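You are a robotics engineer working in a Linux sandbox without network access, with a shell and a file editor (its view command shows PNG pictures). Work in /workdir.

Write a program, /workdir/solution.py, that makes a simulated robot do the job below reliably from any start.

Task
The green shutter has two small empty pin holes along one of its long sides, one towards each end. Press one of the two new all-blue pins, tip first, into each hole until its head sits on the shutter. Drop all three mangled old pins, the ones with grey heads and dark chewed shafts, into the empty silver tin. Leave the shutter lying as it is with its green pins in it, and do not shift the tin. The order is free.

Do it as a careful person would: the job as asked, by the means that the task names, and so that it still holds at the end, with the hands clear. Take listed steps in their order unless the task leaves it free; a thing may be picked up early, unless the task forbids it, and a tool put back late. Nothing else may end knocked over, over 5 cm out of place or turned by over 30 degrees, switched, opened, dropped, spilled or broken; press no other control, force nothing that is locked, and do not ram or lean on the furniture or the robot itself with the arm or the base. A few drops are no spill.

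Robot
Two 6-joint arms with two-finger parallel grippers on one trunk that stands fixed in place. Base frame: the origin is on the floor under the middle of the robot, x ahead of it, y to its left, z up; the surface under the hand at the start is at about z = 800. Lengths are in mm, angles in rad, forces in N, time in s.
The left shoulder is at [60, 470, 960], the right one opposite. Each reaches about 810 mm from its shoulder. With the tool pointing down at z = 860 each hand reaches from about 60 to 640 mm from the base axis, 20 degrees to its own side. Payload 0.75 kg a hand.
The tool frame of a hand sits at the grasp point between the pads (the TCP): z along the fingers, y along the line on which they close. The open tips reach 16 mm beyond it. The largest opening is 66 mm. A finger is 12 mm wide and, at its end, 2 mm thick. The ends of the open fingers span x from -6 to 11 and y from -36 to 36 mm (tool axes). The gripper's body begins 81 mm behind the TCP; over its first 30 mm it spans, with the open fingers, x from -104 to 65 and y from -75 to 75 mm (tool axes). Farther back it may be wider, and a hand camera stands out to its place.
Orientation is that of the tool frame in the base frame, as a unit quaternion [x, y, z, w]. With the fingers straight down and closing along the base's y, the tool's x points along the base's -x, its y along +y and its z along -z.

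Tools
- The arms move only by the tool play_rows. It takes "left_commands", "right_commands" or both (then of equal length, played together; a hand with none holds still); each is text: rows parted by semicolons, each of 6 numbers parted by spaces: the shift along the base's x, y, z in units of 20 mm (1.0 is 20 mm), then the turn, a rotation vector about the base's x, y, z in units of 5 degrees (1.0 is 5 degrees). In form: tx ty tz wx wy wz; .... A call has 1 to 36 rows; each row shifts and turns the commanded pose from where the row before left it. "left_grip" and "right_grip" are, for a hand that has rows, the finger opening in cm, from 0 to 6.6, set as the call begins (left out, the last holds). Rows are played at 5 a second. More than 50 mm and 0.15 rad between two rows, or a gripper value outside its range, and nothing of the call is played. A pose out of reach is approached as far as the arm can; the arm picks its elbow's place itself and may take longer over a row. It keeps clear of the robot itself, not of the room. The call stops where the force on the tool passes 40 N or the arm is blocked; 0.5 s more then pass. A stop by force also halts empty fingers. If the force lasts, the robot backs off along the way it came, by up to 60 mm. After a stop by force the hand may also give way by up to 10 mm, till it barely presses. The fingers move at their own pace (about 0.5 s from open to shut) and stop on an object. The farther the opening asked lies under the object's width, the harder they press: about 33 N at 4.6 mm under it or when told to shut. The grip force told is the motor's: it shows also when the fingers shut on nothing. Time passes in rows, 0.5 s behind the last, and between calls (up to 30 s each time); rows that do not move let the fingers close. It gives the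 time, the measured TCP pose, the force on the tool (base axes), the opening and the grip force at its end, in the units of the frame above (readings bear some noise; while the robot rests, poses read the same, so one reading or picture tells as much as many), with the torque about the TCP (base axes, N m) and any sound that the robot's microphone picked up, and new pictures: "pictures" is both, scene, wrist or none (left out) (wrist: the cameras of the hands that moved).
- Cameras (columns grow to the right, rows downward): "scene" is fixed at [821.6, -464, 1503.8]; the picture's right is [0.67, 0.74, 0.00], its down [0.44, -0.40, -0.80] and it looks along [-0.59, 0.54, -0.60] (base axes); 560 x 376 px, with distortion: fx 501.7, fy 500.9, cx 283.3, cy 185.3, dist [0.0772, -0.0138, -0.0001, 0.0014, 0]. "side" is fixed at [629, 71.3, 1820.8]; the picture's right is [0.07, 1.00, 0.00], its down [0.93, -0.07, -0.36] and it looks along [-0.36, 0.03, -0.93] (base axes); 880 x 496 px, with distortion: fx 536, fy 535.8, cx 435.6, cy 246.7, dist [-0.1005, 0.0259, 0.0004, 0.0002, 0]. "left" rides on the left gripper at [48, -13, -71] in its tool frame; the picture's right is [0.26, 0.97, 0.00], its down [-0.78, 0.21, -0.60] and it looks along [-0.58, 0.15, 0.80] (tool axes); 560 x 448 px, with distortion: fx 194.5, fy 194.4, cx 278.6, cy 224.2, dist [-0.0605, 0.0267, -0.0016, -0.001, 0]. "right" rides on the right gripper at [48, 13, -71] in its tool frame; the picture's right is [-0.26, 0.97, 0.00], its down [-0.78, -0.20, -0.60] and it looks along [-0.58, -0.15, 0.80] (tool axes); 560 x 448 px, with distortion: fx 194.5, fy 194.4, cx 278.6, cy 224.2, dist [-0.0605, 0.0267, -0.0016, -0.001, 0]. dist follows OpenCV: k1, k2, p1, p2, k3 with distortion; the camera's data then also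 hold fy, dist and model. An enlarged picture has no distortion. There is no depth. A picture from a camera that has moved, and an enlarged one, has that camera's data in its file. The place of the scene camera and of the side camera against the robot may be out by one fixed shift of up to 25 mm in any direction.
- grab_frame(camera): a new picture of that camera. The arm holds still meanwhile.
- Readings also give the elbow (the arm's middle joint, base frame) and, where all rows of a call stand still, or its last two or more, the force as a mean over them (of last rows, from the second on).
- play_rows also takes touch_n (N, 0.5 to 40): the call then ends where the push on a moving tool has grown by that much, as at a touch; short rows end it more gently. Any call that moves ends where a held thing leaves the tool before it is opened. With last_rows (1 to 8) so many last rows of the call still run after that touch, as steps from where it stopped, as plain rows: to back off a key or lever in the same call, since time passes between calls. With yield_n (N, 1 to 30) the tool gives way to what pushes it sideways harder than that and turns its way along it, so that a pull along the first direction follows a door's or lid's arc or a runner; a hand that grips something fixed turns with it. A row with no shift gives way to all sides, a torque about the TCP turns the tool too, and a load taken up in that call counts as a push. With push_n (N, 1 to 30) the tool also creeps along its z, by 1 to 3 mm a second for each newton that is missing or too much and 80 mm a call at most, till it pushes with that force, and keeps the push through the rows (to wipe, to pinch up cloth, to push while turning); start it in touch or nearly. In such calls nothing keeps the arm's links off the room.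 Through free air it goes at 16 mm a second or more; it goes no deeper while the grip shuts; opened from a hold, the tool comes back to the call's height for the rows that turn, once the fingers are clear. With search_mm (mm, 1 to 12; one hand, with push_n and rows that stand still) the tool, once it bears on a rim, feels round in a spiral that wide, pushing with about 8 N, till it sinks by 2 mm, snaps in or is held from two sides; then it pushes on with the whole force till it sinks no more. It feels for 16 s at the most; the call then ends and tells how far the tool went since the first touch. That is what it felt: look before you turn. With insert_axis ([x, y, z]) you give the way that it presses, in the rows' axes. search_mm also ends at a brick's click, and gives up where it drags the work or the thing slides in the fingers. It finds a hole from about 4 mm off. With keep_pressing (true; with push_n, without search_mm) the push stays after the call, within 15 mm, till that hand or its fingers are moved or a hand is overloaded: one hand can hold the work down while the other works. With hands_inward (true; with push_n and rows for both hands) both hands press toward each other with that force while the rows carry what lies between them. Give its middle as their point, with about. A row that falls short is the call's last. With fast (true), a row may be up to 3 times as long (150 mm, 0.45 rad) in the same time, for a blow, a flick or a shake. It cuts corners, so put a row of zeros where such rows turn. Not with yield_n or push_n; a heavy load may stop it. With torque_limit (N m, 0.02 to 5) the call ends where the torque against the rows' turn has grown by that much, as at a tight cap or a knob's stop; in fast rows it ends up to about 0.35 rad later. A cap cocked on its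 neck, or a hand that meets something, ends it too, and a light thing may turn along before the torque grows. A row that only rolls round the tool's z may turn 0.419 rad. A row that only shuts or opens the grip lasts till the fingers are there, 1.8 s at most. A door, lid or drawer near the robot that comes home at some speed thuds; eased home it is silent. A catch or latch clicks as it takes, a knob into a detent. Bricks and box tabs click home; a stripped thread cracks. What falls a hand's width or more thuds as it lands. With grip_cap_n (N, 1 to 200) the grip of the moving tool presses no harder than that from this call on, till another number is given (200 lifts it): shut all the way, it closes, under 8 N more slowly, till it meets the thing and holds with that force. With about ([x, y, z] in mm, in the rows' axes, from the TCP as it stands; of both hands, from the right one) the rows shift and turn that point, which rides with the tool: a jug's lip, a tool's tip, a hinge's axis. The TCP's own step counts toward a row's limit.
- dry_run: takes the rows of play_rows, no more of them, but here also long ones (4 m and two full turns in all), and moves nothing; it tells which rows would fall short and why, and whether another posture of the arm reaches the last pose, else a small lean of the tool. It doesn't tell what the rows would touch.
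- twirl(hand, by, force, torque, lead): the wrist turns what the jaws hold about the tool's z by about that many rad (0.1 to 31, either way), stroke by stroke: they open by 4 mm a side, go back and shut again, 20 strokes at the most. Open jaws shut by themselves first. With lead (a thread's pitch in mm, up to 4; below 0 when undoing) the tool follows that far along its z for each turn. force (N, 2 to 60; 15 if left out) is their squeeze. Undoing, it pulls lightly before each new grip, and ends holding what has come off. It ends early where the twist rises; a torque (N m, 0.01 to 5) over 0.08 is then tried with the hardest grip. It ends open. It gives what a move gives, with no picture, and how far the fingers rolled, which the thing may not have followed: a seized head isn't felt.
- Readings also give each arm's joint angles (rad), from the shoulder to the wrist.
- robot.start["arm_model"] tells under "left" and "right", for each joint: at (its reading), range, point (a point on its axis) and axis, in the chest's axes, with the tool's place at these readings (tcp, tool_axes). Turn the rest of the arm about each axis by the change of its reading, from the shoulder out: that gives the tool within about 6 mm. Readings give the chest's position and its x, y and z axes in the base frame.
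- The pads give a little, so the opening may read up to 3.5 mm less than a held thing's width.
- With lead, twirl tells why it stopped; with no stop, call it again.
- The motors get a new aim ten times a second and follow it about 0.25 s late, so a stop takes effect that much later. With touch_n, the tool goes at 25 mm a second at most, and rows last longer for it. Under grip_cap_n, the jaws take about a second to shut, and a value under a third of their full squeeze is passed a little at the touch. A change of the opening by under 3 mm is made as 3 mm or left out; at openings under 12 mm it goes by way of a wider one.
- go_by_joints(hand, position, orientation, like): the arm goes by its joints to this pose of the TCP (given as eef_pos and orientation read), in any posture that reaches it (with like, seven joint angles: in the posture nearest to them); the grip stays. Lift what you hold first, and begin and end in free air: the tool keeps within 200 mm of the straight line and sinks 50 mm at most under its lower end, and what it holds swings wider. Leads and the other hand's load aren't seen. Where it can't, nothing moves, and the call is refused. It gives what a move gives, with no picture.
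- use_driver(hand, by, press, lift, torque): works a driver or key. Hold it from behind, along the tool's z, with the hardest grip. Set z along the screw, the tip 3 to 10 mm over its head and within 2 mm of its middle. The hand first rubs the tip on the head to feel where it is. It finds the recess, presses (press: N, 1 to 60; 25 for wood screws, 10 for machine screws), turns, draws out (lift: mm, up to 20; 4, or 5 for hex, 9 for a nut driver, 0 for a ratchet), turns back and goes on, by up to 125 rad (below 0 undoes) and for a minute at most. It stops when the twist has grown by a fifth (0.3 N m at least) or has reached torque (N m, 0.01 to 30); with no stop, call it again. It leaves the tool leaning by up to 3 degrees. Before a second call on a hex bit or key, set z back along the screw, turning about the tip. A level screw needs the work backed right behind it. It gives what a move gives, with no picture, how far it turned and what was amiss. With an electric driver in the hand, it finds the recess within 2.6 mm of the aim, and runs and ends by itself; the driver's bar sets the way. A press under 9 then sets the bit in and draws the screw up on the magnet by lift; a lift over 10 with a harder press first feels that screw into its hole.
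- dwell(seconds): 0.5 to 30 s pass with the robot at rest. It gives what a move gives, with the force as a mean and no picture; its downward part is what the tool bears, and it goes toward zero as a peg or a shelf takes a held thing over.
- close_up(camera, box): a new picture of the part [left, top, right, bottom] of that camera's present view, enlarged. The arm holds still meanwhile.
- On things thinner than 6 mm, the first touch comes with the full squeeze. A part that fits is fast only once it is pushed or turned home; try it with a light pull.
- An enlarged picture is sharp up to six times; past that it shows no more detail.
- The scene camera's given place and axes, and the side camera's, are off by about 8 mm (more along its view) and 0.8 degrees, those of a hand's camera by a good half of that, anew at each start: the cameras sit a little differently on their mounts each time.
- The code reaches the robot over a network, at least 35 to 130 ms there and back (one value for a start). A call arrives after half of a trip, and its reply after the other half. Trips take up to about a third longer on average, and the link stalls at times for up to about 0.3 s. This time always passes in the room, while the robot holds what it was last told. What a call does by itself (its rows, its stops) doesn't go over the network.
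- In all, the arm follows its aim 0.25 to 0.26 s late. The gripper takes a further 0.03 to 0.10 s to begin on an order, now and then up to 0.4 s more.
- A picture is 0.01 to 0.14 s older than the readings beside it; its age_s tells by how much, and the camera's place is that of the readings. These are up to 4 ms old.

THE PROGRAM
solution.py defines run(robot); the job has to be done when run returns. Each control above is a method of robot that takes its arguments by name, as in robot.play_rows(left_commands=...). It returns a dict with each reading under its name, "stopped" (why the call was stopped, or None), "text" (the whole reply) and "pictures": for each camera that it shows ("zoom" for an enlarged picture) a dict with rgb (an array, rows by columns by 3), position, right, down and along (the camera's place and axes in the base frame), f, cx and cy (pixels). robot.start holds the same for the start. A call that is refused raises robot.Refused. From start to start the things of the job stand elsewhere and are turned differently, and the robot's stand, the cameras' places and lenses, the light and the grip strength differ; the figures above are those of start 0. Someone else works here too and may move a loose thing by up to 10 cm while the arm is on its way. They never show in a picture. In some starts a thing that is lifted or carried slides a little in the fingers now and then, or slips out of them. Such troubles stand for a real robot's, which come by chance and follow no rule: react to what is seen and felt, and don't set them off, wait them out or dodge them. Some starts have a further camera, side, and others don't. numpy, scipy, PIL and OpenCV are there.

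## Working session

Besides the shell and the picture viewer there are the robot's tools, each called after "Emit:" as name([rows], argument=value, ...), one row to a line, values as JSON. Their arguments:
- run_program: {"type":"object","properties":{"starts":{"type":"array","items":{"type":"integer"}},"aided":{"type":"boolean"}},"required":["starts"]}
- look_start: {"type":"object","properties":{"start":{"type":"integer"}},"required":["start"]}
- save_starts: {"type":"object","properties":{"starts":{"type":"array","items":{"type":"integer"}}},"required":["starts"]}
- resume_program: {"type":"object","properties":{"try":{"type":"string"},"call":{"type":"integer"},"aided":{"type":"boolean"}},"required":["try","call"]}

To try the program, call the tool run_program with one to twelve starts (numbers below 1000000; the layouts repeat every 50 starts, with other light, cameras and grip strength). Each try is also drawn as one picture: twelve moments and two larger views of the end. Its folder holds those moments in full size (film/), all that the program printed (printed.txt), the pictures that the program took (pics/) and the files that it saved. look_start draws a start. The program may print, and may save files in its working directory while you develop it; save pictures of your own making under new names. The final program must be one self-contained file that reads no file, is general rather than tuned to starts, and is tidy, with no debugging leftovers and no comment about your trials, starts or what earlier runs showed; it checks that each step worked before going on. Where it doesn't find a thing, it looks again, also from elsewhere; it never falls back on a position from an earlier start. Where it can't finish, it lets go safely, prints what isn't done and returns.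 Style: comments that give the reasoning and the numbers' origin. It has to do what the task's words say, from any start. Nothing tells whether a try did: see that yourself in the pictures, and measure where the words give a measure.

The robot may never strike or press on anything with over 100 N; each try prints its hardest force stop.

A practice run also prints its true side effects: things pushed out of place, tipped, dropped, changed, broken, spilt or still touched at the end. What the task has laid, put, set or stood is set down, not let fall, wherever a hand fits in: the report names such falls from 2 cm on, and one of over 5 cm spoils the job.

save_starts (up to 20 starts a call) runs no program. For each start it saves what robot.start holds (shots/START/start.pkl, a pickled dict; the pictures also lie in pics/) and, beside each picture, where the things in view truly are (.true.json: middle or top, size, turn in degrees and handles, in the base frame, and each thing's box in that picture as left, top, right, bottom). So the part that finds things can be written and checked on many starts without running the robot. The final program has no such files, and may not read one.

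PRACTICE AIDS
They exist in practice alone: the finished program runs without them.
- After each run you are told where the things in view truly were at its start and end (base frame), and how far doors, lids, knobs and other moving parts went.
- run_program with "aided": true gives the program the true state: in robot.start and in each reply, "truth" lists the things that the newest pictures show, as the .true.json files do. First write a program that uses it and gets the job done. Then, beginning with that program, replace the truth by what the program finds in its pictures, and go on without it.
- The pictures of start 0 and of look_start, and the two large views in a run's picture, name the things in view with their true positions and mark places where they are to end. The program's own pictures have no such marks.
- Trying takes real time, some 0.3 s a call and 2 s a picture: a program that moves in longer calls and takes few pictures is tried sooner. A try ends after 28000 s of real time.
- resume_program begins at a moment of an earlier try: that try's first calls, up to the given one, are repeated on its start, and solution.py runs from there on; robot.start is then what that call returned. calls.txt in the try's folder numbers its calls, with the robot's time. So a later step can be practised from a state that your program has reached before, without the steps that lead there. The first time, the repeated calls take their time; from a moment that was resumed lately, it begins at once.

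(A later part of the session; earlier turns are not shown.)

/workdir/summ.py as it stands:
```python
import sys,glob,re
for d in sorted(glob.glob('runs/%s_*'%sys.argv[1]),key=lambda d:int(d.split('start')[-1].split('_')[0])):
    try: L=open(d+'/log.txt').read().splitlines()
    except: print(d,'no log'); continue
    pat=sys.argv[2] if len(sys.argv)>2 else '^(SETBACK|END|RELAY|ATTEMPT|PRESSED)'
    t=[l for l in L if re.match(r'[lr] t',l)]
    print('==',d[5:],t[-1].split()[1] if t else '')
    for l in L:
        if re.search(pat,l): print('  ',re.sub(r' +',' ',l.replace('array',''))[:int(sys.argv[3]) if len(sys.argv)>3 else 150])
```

```bash
cd /workdir && python3 summ.py 021 '^(SETBACK|END|RELAY|PRESSED|ATTEMPT)' 130 | awk '{k=$0; if (k==p) {c++} else {if (c) print "      (x" c+1 ")"; c=0; print}; p=k}' | head -120
```

```text
== 021_start1 t604.8
   ATTEMPT right bias -0.3 miss -1.29 down [-0.7 -1.1 -3.9] swept [-0.8 -1.2 -5. ] up [ 3.8 -4.4 -15.7] end [ 2.9 -4.3 -23.5]
   PRESSED True [ 1.7 1.1 -2.1]
   ATTEMPT left bias -0.3 miss 0.21 down [-1.9 0.7 0.3] swept [-1.2 0.5 0.1] up [-1.1 0.5 -0.2] end [-1.1 0.5 -0.2]
   ATTEMPT left bias -0.3 miss -0.74 down [-2.5 -0.1 0.3] swept [-0. -0.3 -0.4] up [ 1.4 -1. -9.2] end [ 0.5 -1. -15.6]
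   PRESSED True [ 2.5 1.9 -3. ]
   END []
== 021_start3 t1523.4
   ATTEMPT right bias -0.3 miss -0.61 down [-0.8 -0.4 -0.4] swept [ 1.6 -2. -4.5] up [ 3. -3.7 -11.4] end [ 0.9 -2.1 -23.6]
   PRESSED True [ 1.8 1. -3.9]
   ATTEMPT left bias -0.3 miss -0.35 down [-3.3 0.4 0.3] swept [-0.9 0.7 0. ] up [-0.8 0.4 0.1] end [-0.8 0.4 0.1]
   ATTEMPT left bias -0.3 miss -0.56 down [-2.3 -0.1 -0.1] swept [-1.4 -0.1 -0.2] up [-0.9 0.1 -0.2] end [-0.9 0.1 -0.2]
   SETBACK pin would not go in
   ATTEMPT left bias -0.3 miss -0.44 down [-2. -0. 0.3] swept [-1.5 -0.1 0.2] up [-1.4 0.3 0.4] end [-1.4 0.3 0.4]
   ATTEMPT left bias -0.3 miss -0.57 down [-3.4 0.1 0.4] swept [-1.5 0.2 0.1] up [-1.2 0.3 0.2] end [-1.2 0.3 0.2]
   SETBACK pin would not go in
   ATTEMPT left bias -0.3 miss 0.38 down [-2.6 0.7 0.7] swept [-1.7 0.6 0.3] up [-1.2 0.7 -0.1] end [-1.2 0.7 -0.1]
   ATTEMPT left bias -0.3 miss -0.32 down [-1.2 -0.1 -0.2] swept [-0.3 -0.5 -0.3] up [-0.4 -0.3 -0.2] end [-0.4 -0.3 -0.2]
   ATTEMPT left bias -1.6 miss -1.38 down [-3.7 -0.7 -0. ] swept [-1.8 -1.1 -0.3] up [-1.7 -0.9 -0.3] end [-1.7 -0.9 -0.3]
   SETBACK pin would not go in
   ATTEMPT left bias -0.3 miss -0.35 down [-1.9 0.1 -0.1] swept [-1.2 0.2 -0.1] up [-1. -0.1 -0.3] end [-1. -0.1 -0.3]
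   ATTEMPT left bias -0.3 miss 0.03 down [-3.1 0.8 0.7] swept [-1.8 0.4 0.4] up [-1.3 0. 0.3] end [-1.3 0. 0.3]
   SETBACK pin would not go in
   ATTEMPT left bias -0.3 miss -0.63 down [-1.3 -0.4 -0.3] swept [-0. -0.6 -0.6] up [ 1. -1. -6.7] end [ 0.3 -1.5 -23.9]
   PRESSED True [ 3.7 2.7 -1.6]
   END []
== 021_start5 t908.0
   ATTEMPT left bias -0.3 miss -0.45 down [-2.1 0. 0.1] swept [ 0.1 -0.9 -2.1] up [ 0.3 -0.7 -7.9] end [ -0.1 -1.3 -23.6]
   PRESSED True [ 3.4 2.1 -2.2]
   ATTEMPT right bias -0.3 miss 0.39 down [-1.4 0.7 -0.9] swept [-1.3 0.6 -0.8] up [-1. 0.8 -0.5] end [-1. 0.8 -0.5]
   ATTEMPT right bias -1.0 miss -1.00 down [-1.5 -0.6 -0.4] swept [-1.2 -0.6 -0.5] up [-2.5 -0.5 -0.2] end [-2.5 -0.5 -0.2]
   ATTEMPT right bias 0.4 miss 0.39 down [-2. 0.9 -0.7] swept [-2.1 0.9 -0.7] up [-0.8 0.8 -0.9] end [-0.8 0.8 -0.9]
   ATTEMPT right bias -0.3 miss -0.39 down [-3.7 0.4 0.2] swept [-2.1 0.5 -0.1] up [-0.6 0.3 -0. ] end [-0.6 0.3 -0. ]
   ATTEMPT right bias -1.6 miss -2.03 down [-1.7 -1.6 0.3] swept [-1.4 -1.5 0.1] up [-0.6 -1.9 -0.1] end [-0.6 -1.9 -0.1]
   ATTEMPT right bias 1.0 miss 1.22 down [-2.1 1.7 0.1] swept [-2. 1.6 0.1] up [-1.5 1.1 -0. ] end [-1.5 1.1 -0. ]
   SETBACK pin would not go in
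   ATTEMPT right bias -0.3 miss -0.54 down [-2.2 -0.1 -0.3] swept [-1.3 -0.6 -0.5] up [-1.2 -0.2 -0.6] end [-1.2 -0.2 -0.6]
   ATTEMPT right bias -1.0 miss -0.68 down [-1.9 -0.3 -0.5] swept [-1.9 -0.1 -0.3] up [-1.9 0.4 -0.4] end [-1.9 0.4 -0.4]
   ATTEMPT right bias 0.4 miss 0.19 down [-1.1 0.4 -0.9] swept [-0.2 0.1 -4.1] up [ 2.9 -2.1 -10.6] end [ 2.3 -2. -12.7]
   PRESSED True [ 1.3 1.3 -1.4]
   END []
== 021_start6 t6491.6
   SETBACK pin has moved
   SETBACK hole not seen
      (x37)
   SETBACK stopped in row 1 (left hand): the force on the tool passed its limit at 40 N (the readings are from after the stop); the c
   SETBACK hole not seen
      (x15)
   END ['no pin in the left hole', 'no pin in the right hole']
== 021_start7 t3593.7
   SETBACK pin has moved
   ATTEMPT right bias -0.3 miss -0.44 down [-3.1 0.3 -0.2] swept [-1.1 -0.2 -0.8] up [-1.7 0.1 -0.7] end [-1.7 0.1 -0.7]
   ATTEMPT right bias -0.3 miss -0.92 down [-1.9 -0.4 -0.1] swept [-0.6 -0.7 -0.1] up [ 2.9 -3.5 -9.4] end [ 2.2 -2.6 -23.8]
   PRESSED True [ 1.9 0.1 -2.8]
   SETBACK hole not seen
      (x6)
   RELAY [335.3 427.9 807. ] ('left', -1, 20.0, np.float64(0.0), ([321.4, 349.9, 807. ]))
   SETBACK pin not there
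   SETBACK hole not seen
      (x11)
   RELAY [336.7 271.8 807. ] ('left', 1, 10.0, np.float64(0.0), ([325.4, 449.9, 807. ]))
   SETBACK pin has moved
      (x2)
   SETBACK hole not seen
   SETBACK pin not there
   SETBACK hole not seen
      (x7)
   END ['no pin in the left hole']
== 021_start8 t537.3
   ATTEMPT right bias -0.3 miss -0.87 down [-3.1 -0.1 0.2] swept [-0.2 -0.6 -0.5] up [ 3.5 -3.2 -8.9] end [ 0.2 -0.7 -23.8]
   PRESSED True [ 1.8 1. -2.3]
   ATTEMPT left bias -0.3 miss -0.45 down [-2.5 0.1 0.1] swept [ 0. -0.6 -3.1] up [ 0.9 -0.5 -7. ] end [ 0.1 -0.9 -23.7]
   PRESSED True [ 2.6 0.9 -2. ]
   END []
== 021_start9 t6603.4
   SETBACK hole not seen
      (x54)
   END ['no pin in the left hole', 'no pin in the right hole']
== 021_start10 t1875.7
   ATTEMPT right bias -0.3 miss 0.07 down [-0.3 0.1 -3.8] swept [ 0. -0.5 -4.7] up [ 2.7 -3.5 -14.4] end [ -0.5 0.8 -23. ]
   PRESSED True [ 1.3 0.6 -2.8]
   ATTEMPT left bias -0.3 miss -0.93 down [-2.8 -0.3 0.1] swept [-1.3 -0.3 0.1] up [-2.1 -0.3 0.2] end [-2.1 -0.3 0.2]
   ATTEMPT left bias -0.3 miss -0.04 down [-2.5 0.5 0.1] swept [-1.1 0.6 0.1] up [-1.3 0.7 0.4] end [-1.3 0.7 0.4]
   SETBACK pin would not go in
   ATTEMPT left bias -0.3 miss -0.06 down [-1.7 0.4 -0.1] swept [-1.3 0.2 0.1] up [-1.7 0.5 0.1] end [-1.7 0.5 0.1]
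   ATTEMPT left bias -0.3 miss -0.53 down [-2.9 0.2 -0. ] swept [-2.3 0.5 -0. ] up [-2. 0.1 -0.1] end [-2. 0.1 -0.1]
   SETBACK pin would not go in
   SETBACK hole not seen
   ATTEMPT left bias -0.3 miss -0.31 down [-3.6 0.5 0.4] swept [-1.8 -0. 0.3] up [-2.3 0.5 0.4] end [-2.3 0.5 0.4]
   ATTEMPT left bias -0.3 miss 0.05 down [-2.4 0.6 0.2] swept [-1.8 0.7 0.5] up [-2.1 0.8 0.1] end [-2.1 0.8 0.1]
   SETBACK pin would not go in
   SETBACK hole not seen
      (x4)
   ATTEMPT left bias -0.3 miss -0.61 down [-1.2 -0.3 -0.5] swept [ 0.1 -0.7 -3.7] up [ 0.4 -1.1 -9.3] end [ -0.5 -1.6 -23.8]
   PRESSED True [ 1.8 -0.7 -1.5]
   END []
```

```bash
cd /workdir && ls && wc -l src/*.py && cat src/p1.py src/p2.py
```

```text
__pycache__
an1.py
an2.py
an3.py
an4.py
ev.pkl
ev.py
exp.py
kin.py
lib0.py
lib1.py
mk.sh
model0.py
off.py
pics
runs
sheet.py
shots
solution.py
src
src_v1
start0
summ.py
t1.py
t2.py
t3.py
t4.py
t5.py
t6.py
truth.py
view
   13 src/dev.py
  161 src/p1.py
  300 src/p2.py
  183 src/p3.py
  158 src/p4.py
  534 src/p5.py
 1349 total
"""Drop the three old pins into the tin and press the two new ones into the shutter.

Everything is found with the hand cameras. The arms' readings are off by millimetres and
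degrees, so each thing is measured again from close by, in the posture that will work on
it, and by its known size; heights are felt. Lengths are in mm, angles in rad.
"""
from dataclasses import dataclass, replace

import cv2
import numpy as np
from scipy import ndimage, optimize
from scipy.spatial.transform import Rotation

X, Y, Z = np.eye(3)
DEG = np.pi / 180

# Sizes of the things of the job.
TABLE = 800.0
SHUTTER_TOP = TABLE + 89        # 25 thick, on battens of 64
HOLE_RADIUS = 4.2
HOLE_TO_EDGE = 20.0
TIN_TOP = TABLE + 74
TIN_INNER, TIN_OUTER = 42.0, 53.0   # radii of the rim
PIN_LENGTH = 76.0
PIN_RADIUS, HEAD_RADIUS, HEAD_HEIGHT = 3.8, 9.0, 4.5
PIN_SLOPE = 4 * DEG             # a lying pin rests on its head's rim and on its tip

# The hand, in tool axes.
FINGERTIP = np.array([0, 0, 16.0])
PAD = np.array([0, 0, 11.5])    # where a pin that was taken off a flat top crosses the pads


class Setback(Exception):
    """A step did not work; the hand is free to try again."""


# ---------------------------------------------------------------- geometry

def unit(v):
    return np.asarray(v, float) / np.linalg.norm(v)


def level(v):
    """The horizontal part of a vector."""
    return np.asarray(v, float) * [1, 1, 0]


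def compass(angle):
    return np.array([np.cos(angle), np.sin(angle), 0])


def bearing(v):
    return np.arctan2(v[1], v[0])


def turn(vector):
    return cv2.Rodrigues(np.asarray(vector, float))[0]


def rotvec(matrix):
    return Rotation.from_matrix(matrix).as_rotvec()


def leaning(side, lean):
    """Tool axes with the camera towards `side` and the fingers swung that way by `lean`."""
    x = np.cos(lean) * side + np.sin(lean) * Z
    z = np.sin(lean) * side - np.cos(lean) * Z
    return np.column_stack([x, np.cross(z, x), z])


class Chain:
    """Kinematics of one arm: a turning shoulder, two pitch joints and a ball wrist."""

    def __init__(self, model, chest, chest_axes):
        self.used = [j for j, (low, high) in enumerate(model["range"]) if high > low]
        self.at = np.array(model["at"])[self.used]
        self.limits = np.array(model["range"])[self.used]
        self.points = np.array(model["point"])[self.used] @ chest_axes + chest
        self.axes = np.array([unit(model["axis"][j]) for j in self.used]) @ chest_axes
        self.tcp = np.array(model["tcp"]) @ chest_axes + chest
        self.tool = turn(rotvec((np.array(model["tool_axes"]) @ chest_axes).T))
        self.shoulder = self.points[1]

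    def forward(self, q):
        """Position, axes and Jacobian of the tool."""
        R, t, joints = np.eye(3), np.zeros(3), []
        for axis, point, angle in zip(self.axes, self.points, q - self.at):
            axis, point = R @ axis, R @ point + t
            step = turn(axis * angle)
            R, t = step @ R, step @ (t - point) + point
            joints.append((axis, point))
        p = R @ self.tcp + t
        axes, points = np.transpose(joints, (1, 0, 2))
        return p, R @ self.tool, np.hstack([np.cross(axes, p - points), axes]).T

    def inverse(self, p, R, spare=0.0):
        """Joint angles, elbow up, that stay `spare` clear of limits and of the straight
        elbow and wrist; None if there are none."""
        s, e, w = self.points[[1, 2, 4]]
        a = self.axes
        goal = p + R @ self.tool.T @ (w - self.tcp) - s
        upper, fore = np.linalg.norm(e - s), np.linalg.norm(w - e)
        bend, bend_at = [(v @ v - upper ** 2 - fore ** 2) / (2 * upper * fore) for v in (goal, w - s)]
        if not -1 < bend < np.cos(0.1 + spare):
            return None
        d = np.zeros(6)
        d[0] = a[0, 2] * (bearing(goal) - bearing(w - s))
        d[2] = np.arccos(bend) - np.arccos(bend_at)
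        d[1] = np.arcsin(unit(e - s + turn(a[2] * d[2]) @ (w - e))[2]) - np.arcsin(unit(goal)[2])
        rest = (turn(a[0] * d[0]) @ turn(a[1] * d[1]) @ turn(a[2] * d[2])).T @ R @ self.tool.T
        d[4] = np.arccos(np.clip(a[3] @ rest @ a[5], -1, 1)) - self.at[4]
        before, after = np.cross(a[3], turn(a[4] * d[4]) @ a[5]), np.cross(a[3], rest @ a[5])
        d[3] = np.arctan2(np.cross(before, after) @ a[3], before @ after)
        d[5] = rotvec((turn(a[3] * d[3]) @ turn(a[4] * d[4])).T @ rest) @ a[5]
        q = (self.at + d + np.pi) % (2 * np.pi) - np.pi
        inside = np.all((q > self.limits[:, 0] + spare / 2) & (q < self.limits[:, 1] - spare / 2))
        return q if inside and q[4] > 0.1 + spare else None


class View:
    """A picture of a hand's camera, with the place of the camera and of the fingers."""

    def __init__(self, picture, arm):
        self.rgb = picture["rgb"].astype(np.float32)
        self.position, self.axes = arm.point(arm.eye), arm.eye_axes @ arm.R.T
        self.p, self.R, self.gap = arm.p, arm.R, arm.gap
        self.focal = np.array([picture["f"], picture.get("fy", picture["f"])])
        self.centre = np.array([picture["cx"], picture["cy"]])

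    def pixel(self, points):
        d = (np.asarray(points) - self.position) @ self.axes.T
        return d[..., :2] / np.maximum(d[..., 2:], 1e-3) * self.focal + self.centre

    def rays(self, pixels):
        d = ((np.asarray(pixels) - self.centre) / self.focal) @ self.axes[:2] + self.axes[2]
        return d / np.linalg.norm(d, axis=-1, keepdims=True)

    def onto(self, points, origin, normal=Z):
        """Where the lines of sight to these points meet a plane."""
        d = np.asarray(points) - self.position
        return self.position + d * ((origin - self.position) @ normal / (d @ normal))[..., None]

    def hidden(self, points):
        """Which points the gripper may cover: all that lie behind the fingertips' upper corners,
        but for the slot between the fingers."""
        at = (self.onto(points, self.p + self.R @ FINGERTIP, self.R[:, 2]) - self.p) @ self.R
        aside = np.abs(at[..., 1]) - self.gap / 2
        ahead = (np.asarray(points) - self.position) @ self.R[:, 2] > 0
        return ~ahead | (at[..., 0] < -25) | ((aside > -2.5) & (at[..., 0] < 8.5))

    def sample(self, points, blur=0.7):
        """Colours at a grid of points, and which of the points are in the picture."""
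        uv = self.pixel(points).astype(np.float32)
        smooth = cv2.GaussianBlur(self.rgb, (0, 0), blur)
        colours = cv2.remap(smooth, uv, None, cv2.INTER_LINEAR, borderMode=cv2.BORDER_REPLICATE)
        return colours, np.all((uv >= 0) & (uv <= np.array(self.rgb.shape[1::-1]) - 1), axis=-1)


def grid(origin, first, second, along_first, along_second):
    return origin + along_first[:, None, None] * first + along_second[None, :, None] * second


# ---------------------------------------------------------------- seeing

@dataclass(eq=False)
class Pin:
    """A lying pin: `middle` is on its axis, `way` runs level from head to tip."""
    middle: np.ndarray
    way: np.ndarray
    new: bool
    floor: float        # height of what it lies on
    distance: float     # from the camera that saw it
    tries: int = 0

    def at(self, from_head):
        """The point of the axis that far from the top of the head."""
        return self.middle + (from_head - PIN_LENGTH / 2) * (self.way - np.tan(PIN_SLOPE) * Z)


class Plan:
    """A picture redrawn from straight above for one height, `cell` mm to a pixel."""

    def __init__(self, view, middle, radius, cell=1.0):
        ticks = np.arange(-radius, radius + cell / 2, cell)
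        self.view, self.cell = view, cell
        self.points = grid(middle, X, Y, ticks, ticks)
        self.rgb, self.seen = view.sample(self.points)
        self.seen &= ~view.hidden(self.points)

    def blur(self, image, mm):
        return cv2.GaussianBlur(image.astype(np.float32), (0, 0), mm / self.cell)

    def ground(self, mm):
        """The colours with everything narrower than about half of `mm` taken out."""
        return cv2.medianBlur(self.rgb.astype(np.uint8), int(mm / self.cell) | 1).astype(np.float32) + 1

    def coolness(self):
        """How much of the ground's excess of red over blue each colour lacks: 0.6 and more on a
        pin, under 0.4 in a shadow, on wood and paint alike and whatever the exposure."""
        ground = self.ground(35)
        return 1 - (self.rgb[..., 0] - self.rgb[..., 2]) / np.maximum(ground[..., 0] - ground[..., 2], 1)

    def index(self, points):
        return (np.asarray(points)[..., :2] - self.points[0, 0, :2]) / self.cell

    def read(self, image, points):
        """Values of an image of this plan at points in its plane; 0 beyond it."""
        return ndimage.map_coordinates(image, np.moveaxis(self.index(points), -1, 0), order=1)


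BLUE = 0.85     # parts a new pin from the shutter


def blueness(rgb):
    """Blue over green: about 1.1 on a new pin, 0.7 on an old one and 0.6 on the shutter's paint."""
    return rgb[..., 2] / (rgb[..., 1] + 4)


def olive(rgb):
    """The shutter's paint has nearly as much green as red; wood and floor have far less."""
    return (rgb[..., 1] > 0.72 * rgb[..., 0]) & (rgb[..., 2] < 0.9 * rgb[..., 1])


def find_pins(view, middle, radius, floor, least=0.38):
    """The pins that lie on a flat top: a bar with a wider head, and clear ground all round.
    They score 0.5 to 0.7, seams and corners about 0.3 at most."""
    plan = Plan(view, level(middle) + (floor + HEAD_RADIUS - 1) * Z, radius)
    ground = plan.ground(35)
    cool = np.clip(plan.blur(plan.coolness(), 1.1), 0, 0.7) * plan.seen
    warm = ground[..., 2] < 0.7 * ground[..., 0] - 5
    ground_fits = warm & (olive(ground) if floor > TABLE else ground[..., 2] < 0.7 * ground[..., 1])
    places = plan.points[(cool > 0.4) & ground_fits & (np.indices(cool.shape).sum(axis=0) % 2 == 0)]
    # Probes as (distance from the head's top, offset to the side).
    shaft, head = [(s, 0) for s in range(12, 68, 6)], [(3, -6), (3, 6)]
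    clear = [(s, y) for s in (18, 30, 42, 54, 66) for y in (-10, 10)] + [(-11, -5), (-11, 5), (86, 0), (90, 0)]
    probes = np.array(shaft + head + clear) - [PIN_LENGTH / 2, 0]
    around = np.where(plan.seen, cool, 0.2)
    best, ways = np.zeros(len(places)), np.zeros((len(places), 3))
    for angle in np.arange(0, 360, 4) * DEG:
        way = compass(angle)
        offsets = probes @ [way, np.cross(Z, way)]
        live = np.nonzero(plan.read(cool, places[:, None] + offsets[[0, len(shaft) - 1]]).min(axis=1) > 0.3)[0]
        on = plan.read(cool, places[live, None] + offsets[:-len(clear)])
        off = np.sort(plan.read(around, places[live, None] + offsets[-len(clear):]), axis=1)[:, -4:]
        weakest = np.minimum(on[:, :-2].min(axis=1), on[:, -2:].mean(axis=1))
        score = (weakest + on[:, -2:].min(axis=1) + on.mean(axis=1)) / 3 - off.mean(axis=1)
        better = score > best[live]
        best[live[better]], ways[live[better]] = score[better], way
    pins = []
    while len(best) and best.max() > least:
        k = best.argmax()
        blue = np.percentile(plan.read(blueness(plan.rgb), places[k] + np.arange(-36, 25)[:, None] * ways[k]), 80)
        log("   pin", places[k], round(bearing(ways[k]) / DEG), "score %.2f blue %.2f ground %.2f" % (best[k], blue, plan.read(blueness(ground), places[k:k + 1])[0]))  #D
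        # Old pins are grey; gaps in the furniture and shadows on it are brown.
        if blue > 0.4:
            pins.append(Pin(places[k] - Z, ways[k], blue > 0.97, floor, np.linalg.norm(places[k] - view.position)))
        gaps = places - places[k]
        best[(np.abs(gaps @ ways[k]) < 45) & (np.abs(gaps @ np.cross(Z, ways[k])) < 10)] = 0
    return pins


def fit_pin(view, pin):
    """Fit the pin's outline to a close picture. Its apparent length gives its distance, so
    the result holds relative to the camera whatever the error of the arm's reading."""
    plan = Plan(view, pin.middle, 55, cell=0.4)
    gain = np.where(plan.seen, np.clip(plan.coolness() - 0.42, -0.2, 0.2), 0).astype(np.float32)
    ring = np.linspace(0, 2 * np.pi, 20, endpoint=False)
    # Convex parts as rings (distance from the head's top, radius); the ribs count by their mean width.
    parts = [[(0, 3), (2.5, HEAD_RADIUS), (HEAD_HEIGHT, HEAD_RADIUS)], [(4, 3.2), (69, 3.4), (PIN_LENGTH, 0)]]

    def moved(x):
        scale = 1 + np.clip(x[3], -4, 4) / 60     # the reading's height is good to 10 mm
        middle = view.position + scale * (pin.middle + [x[0], x[1], 0] - view.position)
        return Pin(middle, turn(Z * x[2] / 40) @ pin.way, pin.new, pin.floor, pin.distance * scale)

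    def misfit(x):
        guess = moved(x)
        circle = np.outer(np.cos(ring), Z) + np.outer(np.sin(ring), np.cross(Z, guess.way))
        mask = np.zeros(gain.shape, np.uint8)
        for part in parts:
            points = view.onto(np.vstack([guess.at(s) + r * circle for s, r in part]), pin.middle)
            corners = (plan.index(points)[:, ::-1] * 16).astype(np.int32)
            cv2.fillConvexPoly(mask, cv2.convexHull(corners), 255, cv2.LINE_AA, 4)
        return -np.sum(mask * gain)

    x = np.zeros(4)
    for size in (3, 1.5):
        simplex = x + size * np.vstack([np.zeros(4), np.eye(4)])
        x = optimize.minimize(misfit, x, method="Nelder-Mead",
                              options={"initial_simplex": simplex, "xatol": 0.1, "fatol": 1e3}).x
    return moved(x)


def find_tin(view, middle, radius):
    """Centre of the tin's rim and how clearly it shows: the rim is a band of concentric edges."""
    plan = Plan(view, level(middle) + TIN_TOP * Z, radius)
    d_x, d_y = np.gradient(np.log(plan.blur(plan.rgb, 0.8) + 25), axis=(0, 1))
    # Edge directions as doubled angles, so that light-to-dark and dark-to-light add up.
    edges = ((d_x + 1j * d_y) ** 2).sum(axis=2)
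    edges *= ndimage.binary_erosion(plan.seen, iterations=3) / (np.abs(edges) + 0.003)
    offsets = np.add.outer(np.arange(-58, 59), 1j * np.arange(-58, 59))
    band = (np.abs(offsets) > TIN_INNER - 2) & (np.abs(offsets) < TIN_OUTER + 2)
    kernel = band * np.exp(2j * np.angle(offsets)) / band.sum()
    score = sum(cv2.filter2D(part(edges), -1, part(kernel), borderType=cv2.BORDER_CONSTANT)
                for part in (np.real, np.imag))
    k = np.unravel_index(score.argmax(), score.shape)
    return plan.points[k], score[k]


def fit_tin(view, centre):
    """The rim's centre from its outer edge, where bare metal gives way to the orange worktop
    (or its mirror image in the tin's wall); the rim's apparent size gives its distance."""
    angles, radii = np.arange(0, 360, 4) * DEG, np.arange(TIN_OUTER - 10, TIN_OUTER + 10, 0.25)
    points = centre + np.array([compass(a) for a in angles])[:, None] * radii[:, None]
    rgb, seen = view.sample(points)
    warmth = (rgb[..., 0] - rgb[..., 2]) / (rgb[..., 0] + rgb[..., 2] + 20)
    rise = ndimage.gaussian_filter1d(warmth, 3, axis=1, order=1)
    good = (seen & ~view.hidden(points)).all(axis=1) & (rise.max(axis=1) > 0.012)
    edge = points[np.arange(len(angles)), rise.argmax(axis=1)][good, :2]
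    if len(edge) < 30:
        return None
    fit = optimize.least_squares(lambda x: np.linalg.norm(edge - x[:2], axis=1) - x[2],
                                 [*centre[:2], TIN_OUTER], loss="cauchy", f_scale=0.7)
    if np.sum(np.abs(fit.fun) < 1.2) < 30:
        return None
    return view.position + (np.r_[fit.x[:2], centre[2]] - view.position) * TIN_OUTER / fit.x[2]


def find_holes(view, middle, radius):
    """Empty pin holes level with `middle`, the darkest first: spots of their size with plain
    shutter all round."""
    plan = Plan(view, middle, radius)
    ground = plan.ground(25)
    shade = plan.blur(plan.rgb.sum(axis=2) / ground.sum(axis=2), 1.0)
    spots = plan.points[(shade < 0.6) & (shade == ndimage.minimum_filter(shade, 11)) & olive(ground) & plan.seen]
    circle = np.array([compass(a) for a in np.arange(0, 360, 15) * DEG])
    square = grid(np.zeros(3), X, Y, *[np.arange(-6.0, 7)] * 2).reshape(-1, 3)
    holes = []
    for spot in spots:
        for _ in range(2):
            spot = spot + np.average(square, axis=0, weights=(plan.read(shade, spot + square) < 0.7) + 1e-6)
        inner, outer = plan.read(shade, spot + 2 * circle), plan.read(shade * plan.seen, spot + 8.5 * circle)
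        if inner.max() < 0.7 and np.mean(np.abs(outer - 1) < 0.16) > 0.9:
            holes.append((inner.max() + 2 * outer.std(), spot))
            log("   hole", spot, "%.2f %.3f" % (inner.max(), outer.std()))  #D
    return [spot for _, spot in sorted(holes, key=lambda hole: hole[0])]


def fit_hole(view, centre):
    """Centre and normal of a hole from its outline: the cone of sight through a circle
    of known size fixes both. None if too little of the outline shows."""
    angles, radii = np.arange(0, 360, 2) * DEG, np.arange(0.5, 1.6, 0.015) * HOLE_RADIUS
    points = centre + np.array([compass(a) for a in angles])[:, None] * radii[:, None]
    rgb, seen = view.sample(points, blur=1)
    grey = rgb.mean(axis=2)
    rise = np.gradient(grey, axis=1)
    weight = np.maximum(rise - 0.4 * rise.max(axis=1, keepdims=True), 0) + 1e-9
    weight *= np.abs(np.arange(len(radii)) - rise.argmax(axis=1)[:, None]) < 12
    edge = (points * weight[..., None]).sum(axis=1) / weight.sum(axis=1)[:, None]
    good = seen.all(axis=1) & (grey[:, 0] < 0.7 * grey[:, -1])
    good &= ~ndimage.maximum_filter1d(blueness(rgb).max(axis=1) > BLUE, 15, mode="wrap")
    if good.mean() < 0.7:
        return None
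    rays = edge[good] - view.position

    def flat(tilt):
        d = rays @ turn([tilt[0], tilt[1], 0])
        return d[:, :2] / -d[:, 2:]

    first = flat([0, 0])
    fit = optimize.least_squares(lambda x: np.linalg.norm(flat(x) - x[2:4], axis=1) / x[4] - 1,
                                 [0, 0, *first.mean(axis=0), 1.41 * first.std(axis=0).mean()],
                                 loss="soft_l1", f_scale=0.02)
    if np.median(np.abs(fit.fun)) > 0.03:
        return None
    axes = turn([*fit.x[:2], 0])
    return view.position + axes @ np.r_[fit.x[2:4], -1] * HOLE_RADIUS / fit.x[4], axes @ Z


def find_head(view, hole):
    """Centre of the head of a pin that stands in a hole: the largest round blue patch there."""
    plan = Plan(view, hole + 3 * Z, 45, cell=0.25)
    blue = ndimage.binary_fill_holes(ndimage.binary_closing(blueness(plan.rgb) > BLUE, iterations=3)) & plan.seen
    depth = ndimage.distance_transform_edt(blue) * plan.cell
    if depth.max() < 0.7 * HEAD_RADIUS:
        return None
    centre = plan.points[depth > 0.9 * depth.max()].mean(axis=0)
    return view.position + (centre - view.position) * HEAD_RADIUS / depth.max()


def best_match(image, template):
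    """Where in an image the middle of a template fits best, in pixels from the image's middle."""
    scores = cv2.matchTemplate(image.astype(np.float32), template.astype(np.float32), cv2.TM_CCORR)
    return np.unravel_index(scores.argmax(), scores.shape) - (np.array(scores.shape) - 1) / 2


def contrast_template(inside, reach):
    """Weights that give the mean inside a shape less the mean round it."""
    return (inside & reach) / np.sum(inside & reach) - (~inside & reach) / np.sum(~inside & reach)


def find_eye(view):
    """Place of a hand's camera in tool axes, from the sight lines to the two fingertips' corners."""
    cell = 0.2
    ticks, near = np.arange(-85, 86) * cell, np.arange(-30, 31) * cell
    up, out = np.meshgrid(near, near, indexing="ij")
    # Seen from the camera, a finger runs outward and a little down from its tip's inner corner.
    finger = contrast_template((out > 0) & (up < -0.35 * np.maximum(out - 2, 0)), np.hypot(up, out) < 6)
    across, targets = [], []
    for side in (-1, 1):
        corner = FINGERTIP + [6, side * view.gap / 2, 0]
        axes = np.array([view.R[:, 0], side * view.R[:, 1]])
        green = view.sample(grid(view.p + view.R @ corner, *axes, ticks, ticks))[0][..., 1]
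        dark, bright = np.percentile(green, [8, 70])
        shift = best_match(np.clip((bright - green) / (bright - dark), 0.3, 0.7), finger) * cell
        ray = unit(view.p + view.R @ corner + shift @ axes - view.position) @ view.R
        across.append(np.eye(3) - np.outer(ray, ray))
        targets.append(across[-1] @ corner)
    eye, residue = np.linalg.lstsq(np.vstack(across), np.hstack(targets), rcond=None)[:2]
    log("   eye", eye, residue, view.gap)  #D
    return eye if residue[0] < 1 else None


def find_tip(view, expected):
    """The place nearest to `expected` on the sight line to the held new pin's point, both in
    tool axes. None if no pin ends within some 15 mm of there."""
    origin = view.p + view.R @ expected
    sight = unit(origin - view.position)
    aside = unit(np.cross(sight, view.R @ (expected - PAD)))
    ahead = np.cross(aside, sight)
    cell = 0.1
    along, across = np.arange(-220, 201) * cell, np.arange(-140, 141) * cell
    points = grid(origin, ahead, aside, along, across)
    rgb, seen = view.sample(points, blur=1)
    blue = ndimage.binary_opening(blueness(rgb) > BLUE, iterations=2) & seen
    rows = np.nonzero(blue.sum(axis=1) * cell > 2)[0]
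    if len(rows) * cell < 8:
        return None
    end = rows[-1]
    middle = int(np.median(np.nonzero(blue[max(end - 60, 0):end])[1]))
    # The cone mirrors its surroundings, so it shows only as a departure from the smooth ground.
    window = np.s_[max(end - 30, 0):end + 90, max(middle - 60, 0):middle + 61]
    patch = rgb[window]
    if patch.shape[:2] != (120, 121):
        return None
    s, y = (np.indices(patch.shape[:2]) - np.array([30, 60])[:, None, None]) * cell
    terms = np.stack([np.ones_like(s), s, y, s * s, s * y, y * y], axis=-1)
    free = (s + np.abs(y) > 5) & (s > -1)
    ground = free
    for _ in range(3):
        departure = np.linalg.norm(patch - terms @ np.linalg.lstsq(terms[ground], patch[ground], rcond=None)[0], axis=2)
        noise = np.median(departure[free])
        ground = free & (departure < 2 * noise)
    s, y = (np.indices((41, 41)) - 20) * cell
    cone = contrast_template(np.abs(y) < -0.67 * s, np.hypot(s, y) < 2)
    strength = np.percentile(departure[30:45, 50:71], 30)
    row, column = best_match(np.clip(departure, 2 * noise, max(strength, 4 * noise))[:, 20:-20], cone) + [59.5, 60]
    apex = points[window][0, 0] + cell * (row * ahead + column * aside)
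    log("   tip blue end %.1f apex %.1f %.1f noise %.1f strength %.1f" % (along[end], row * cell - 3, column * cell - 6, noise, strength))  #D
    return (apex - view.p) @ view.R
```

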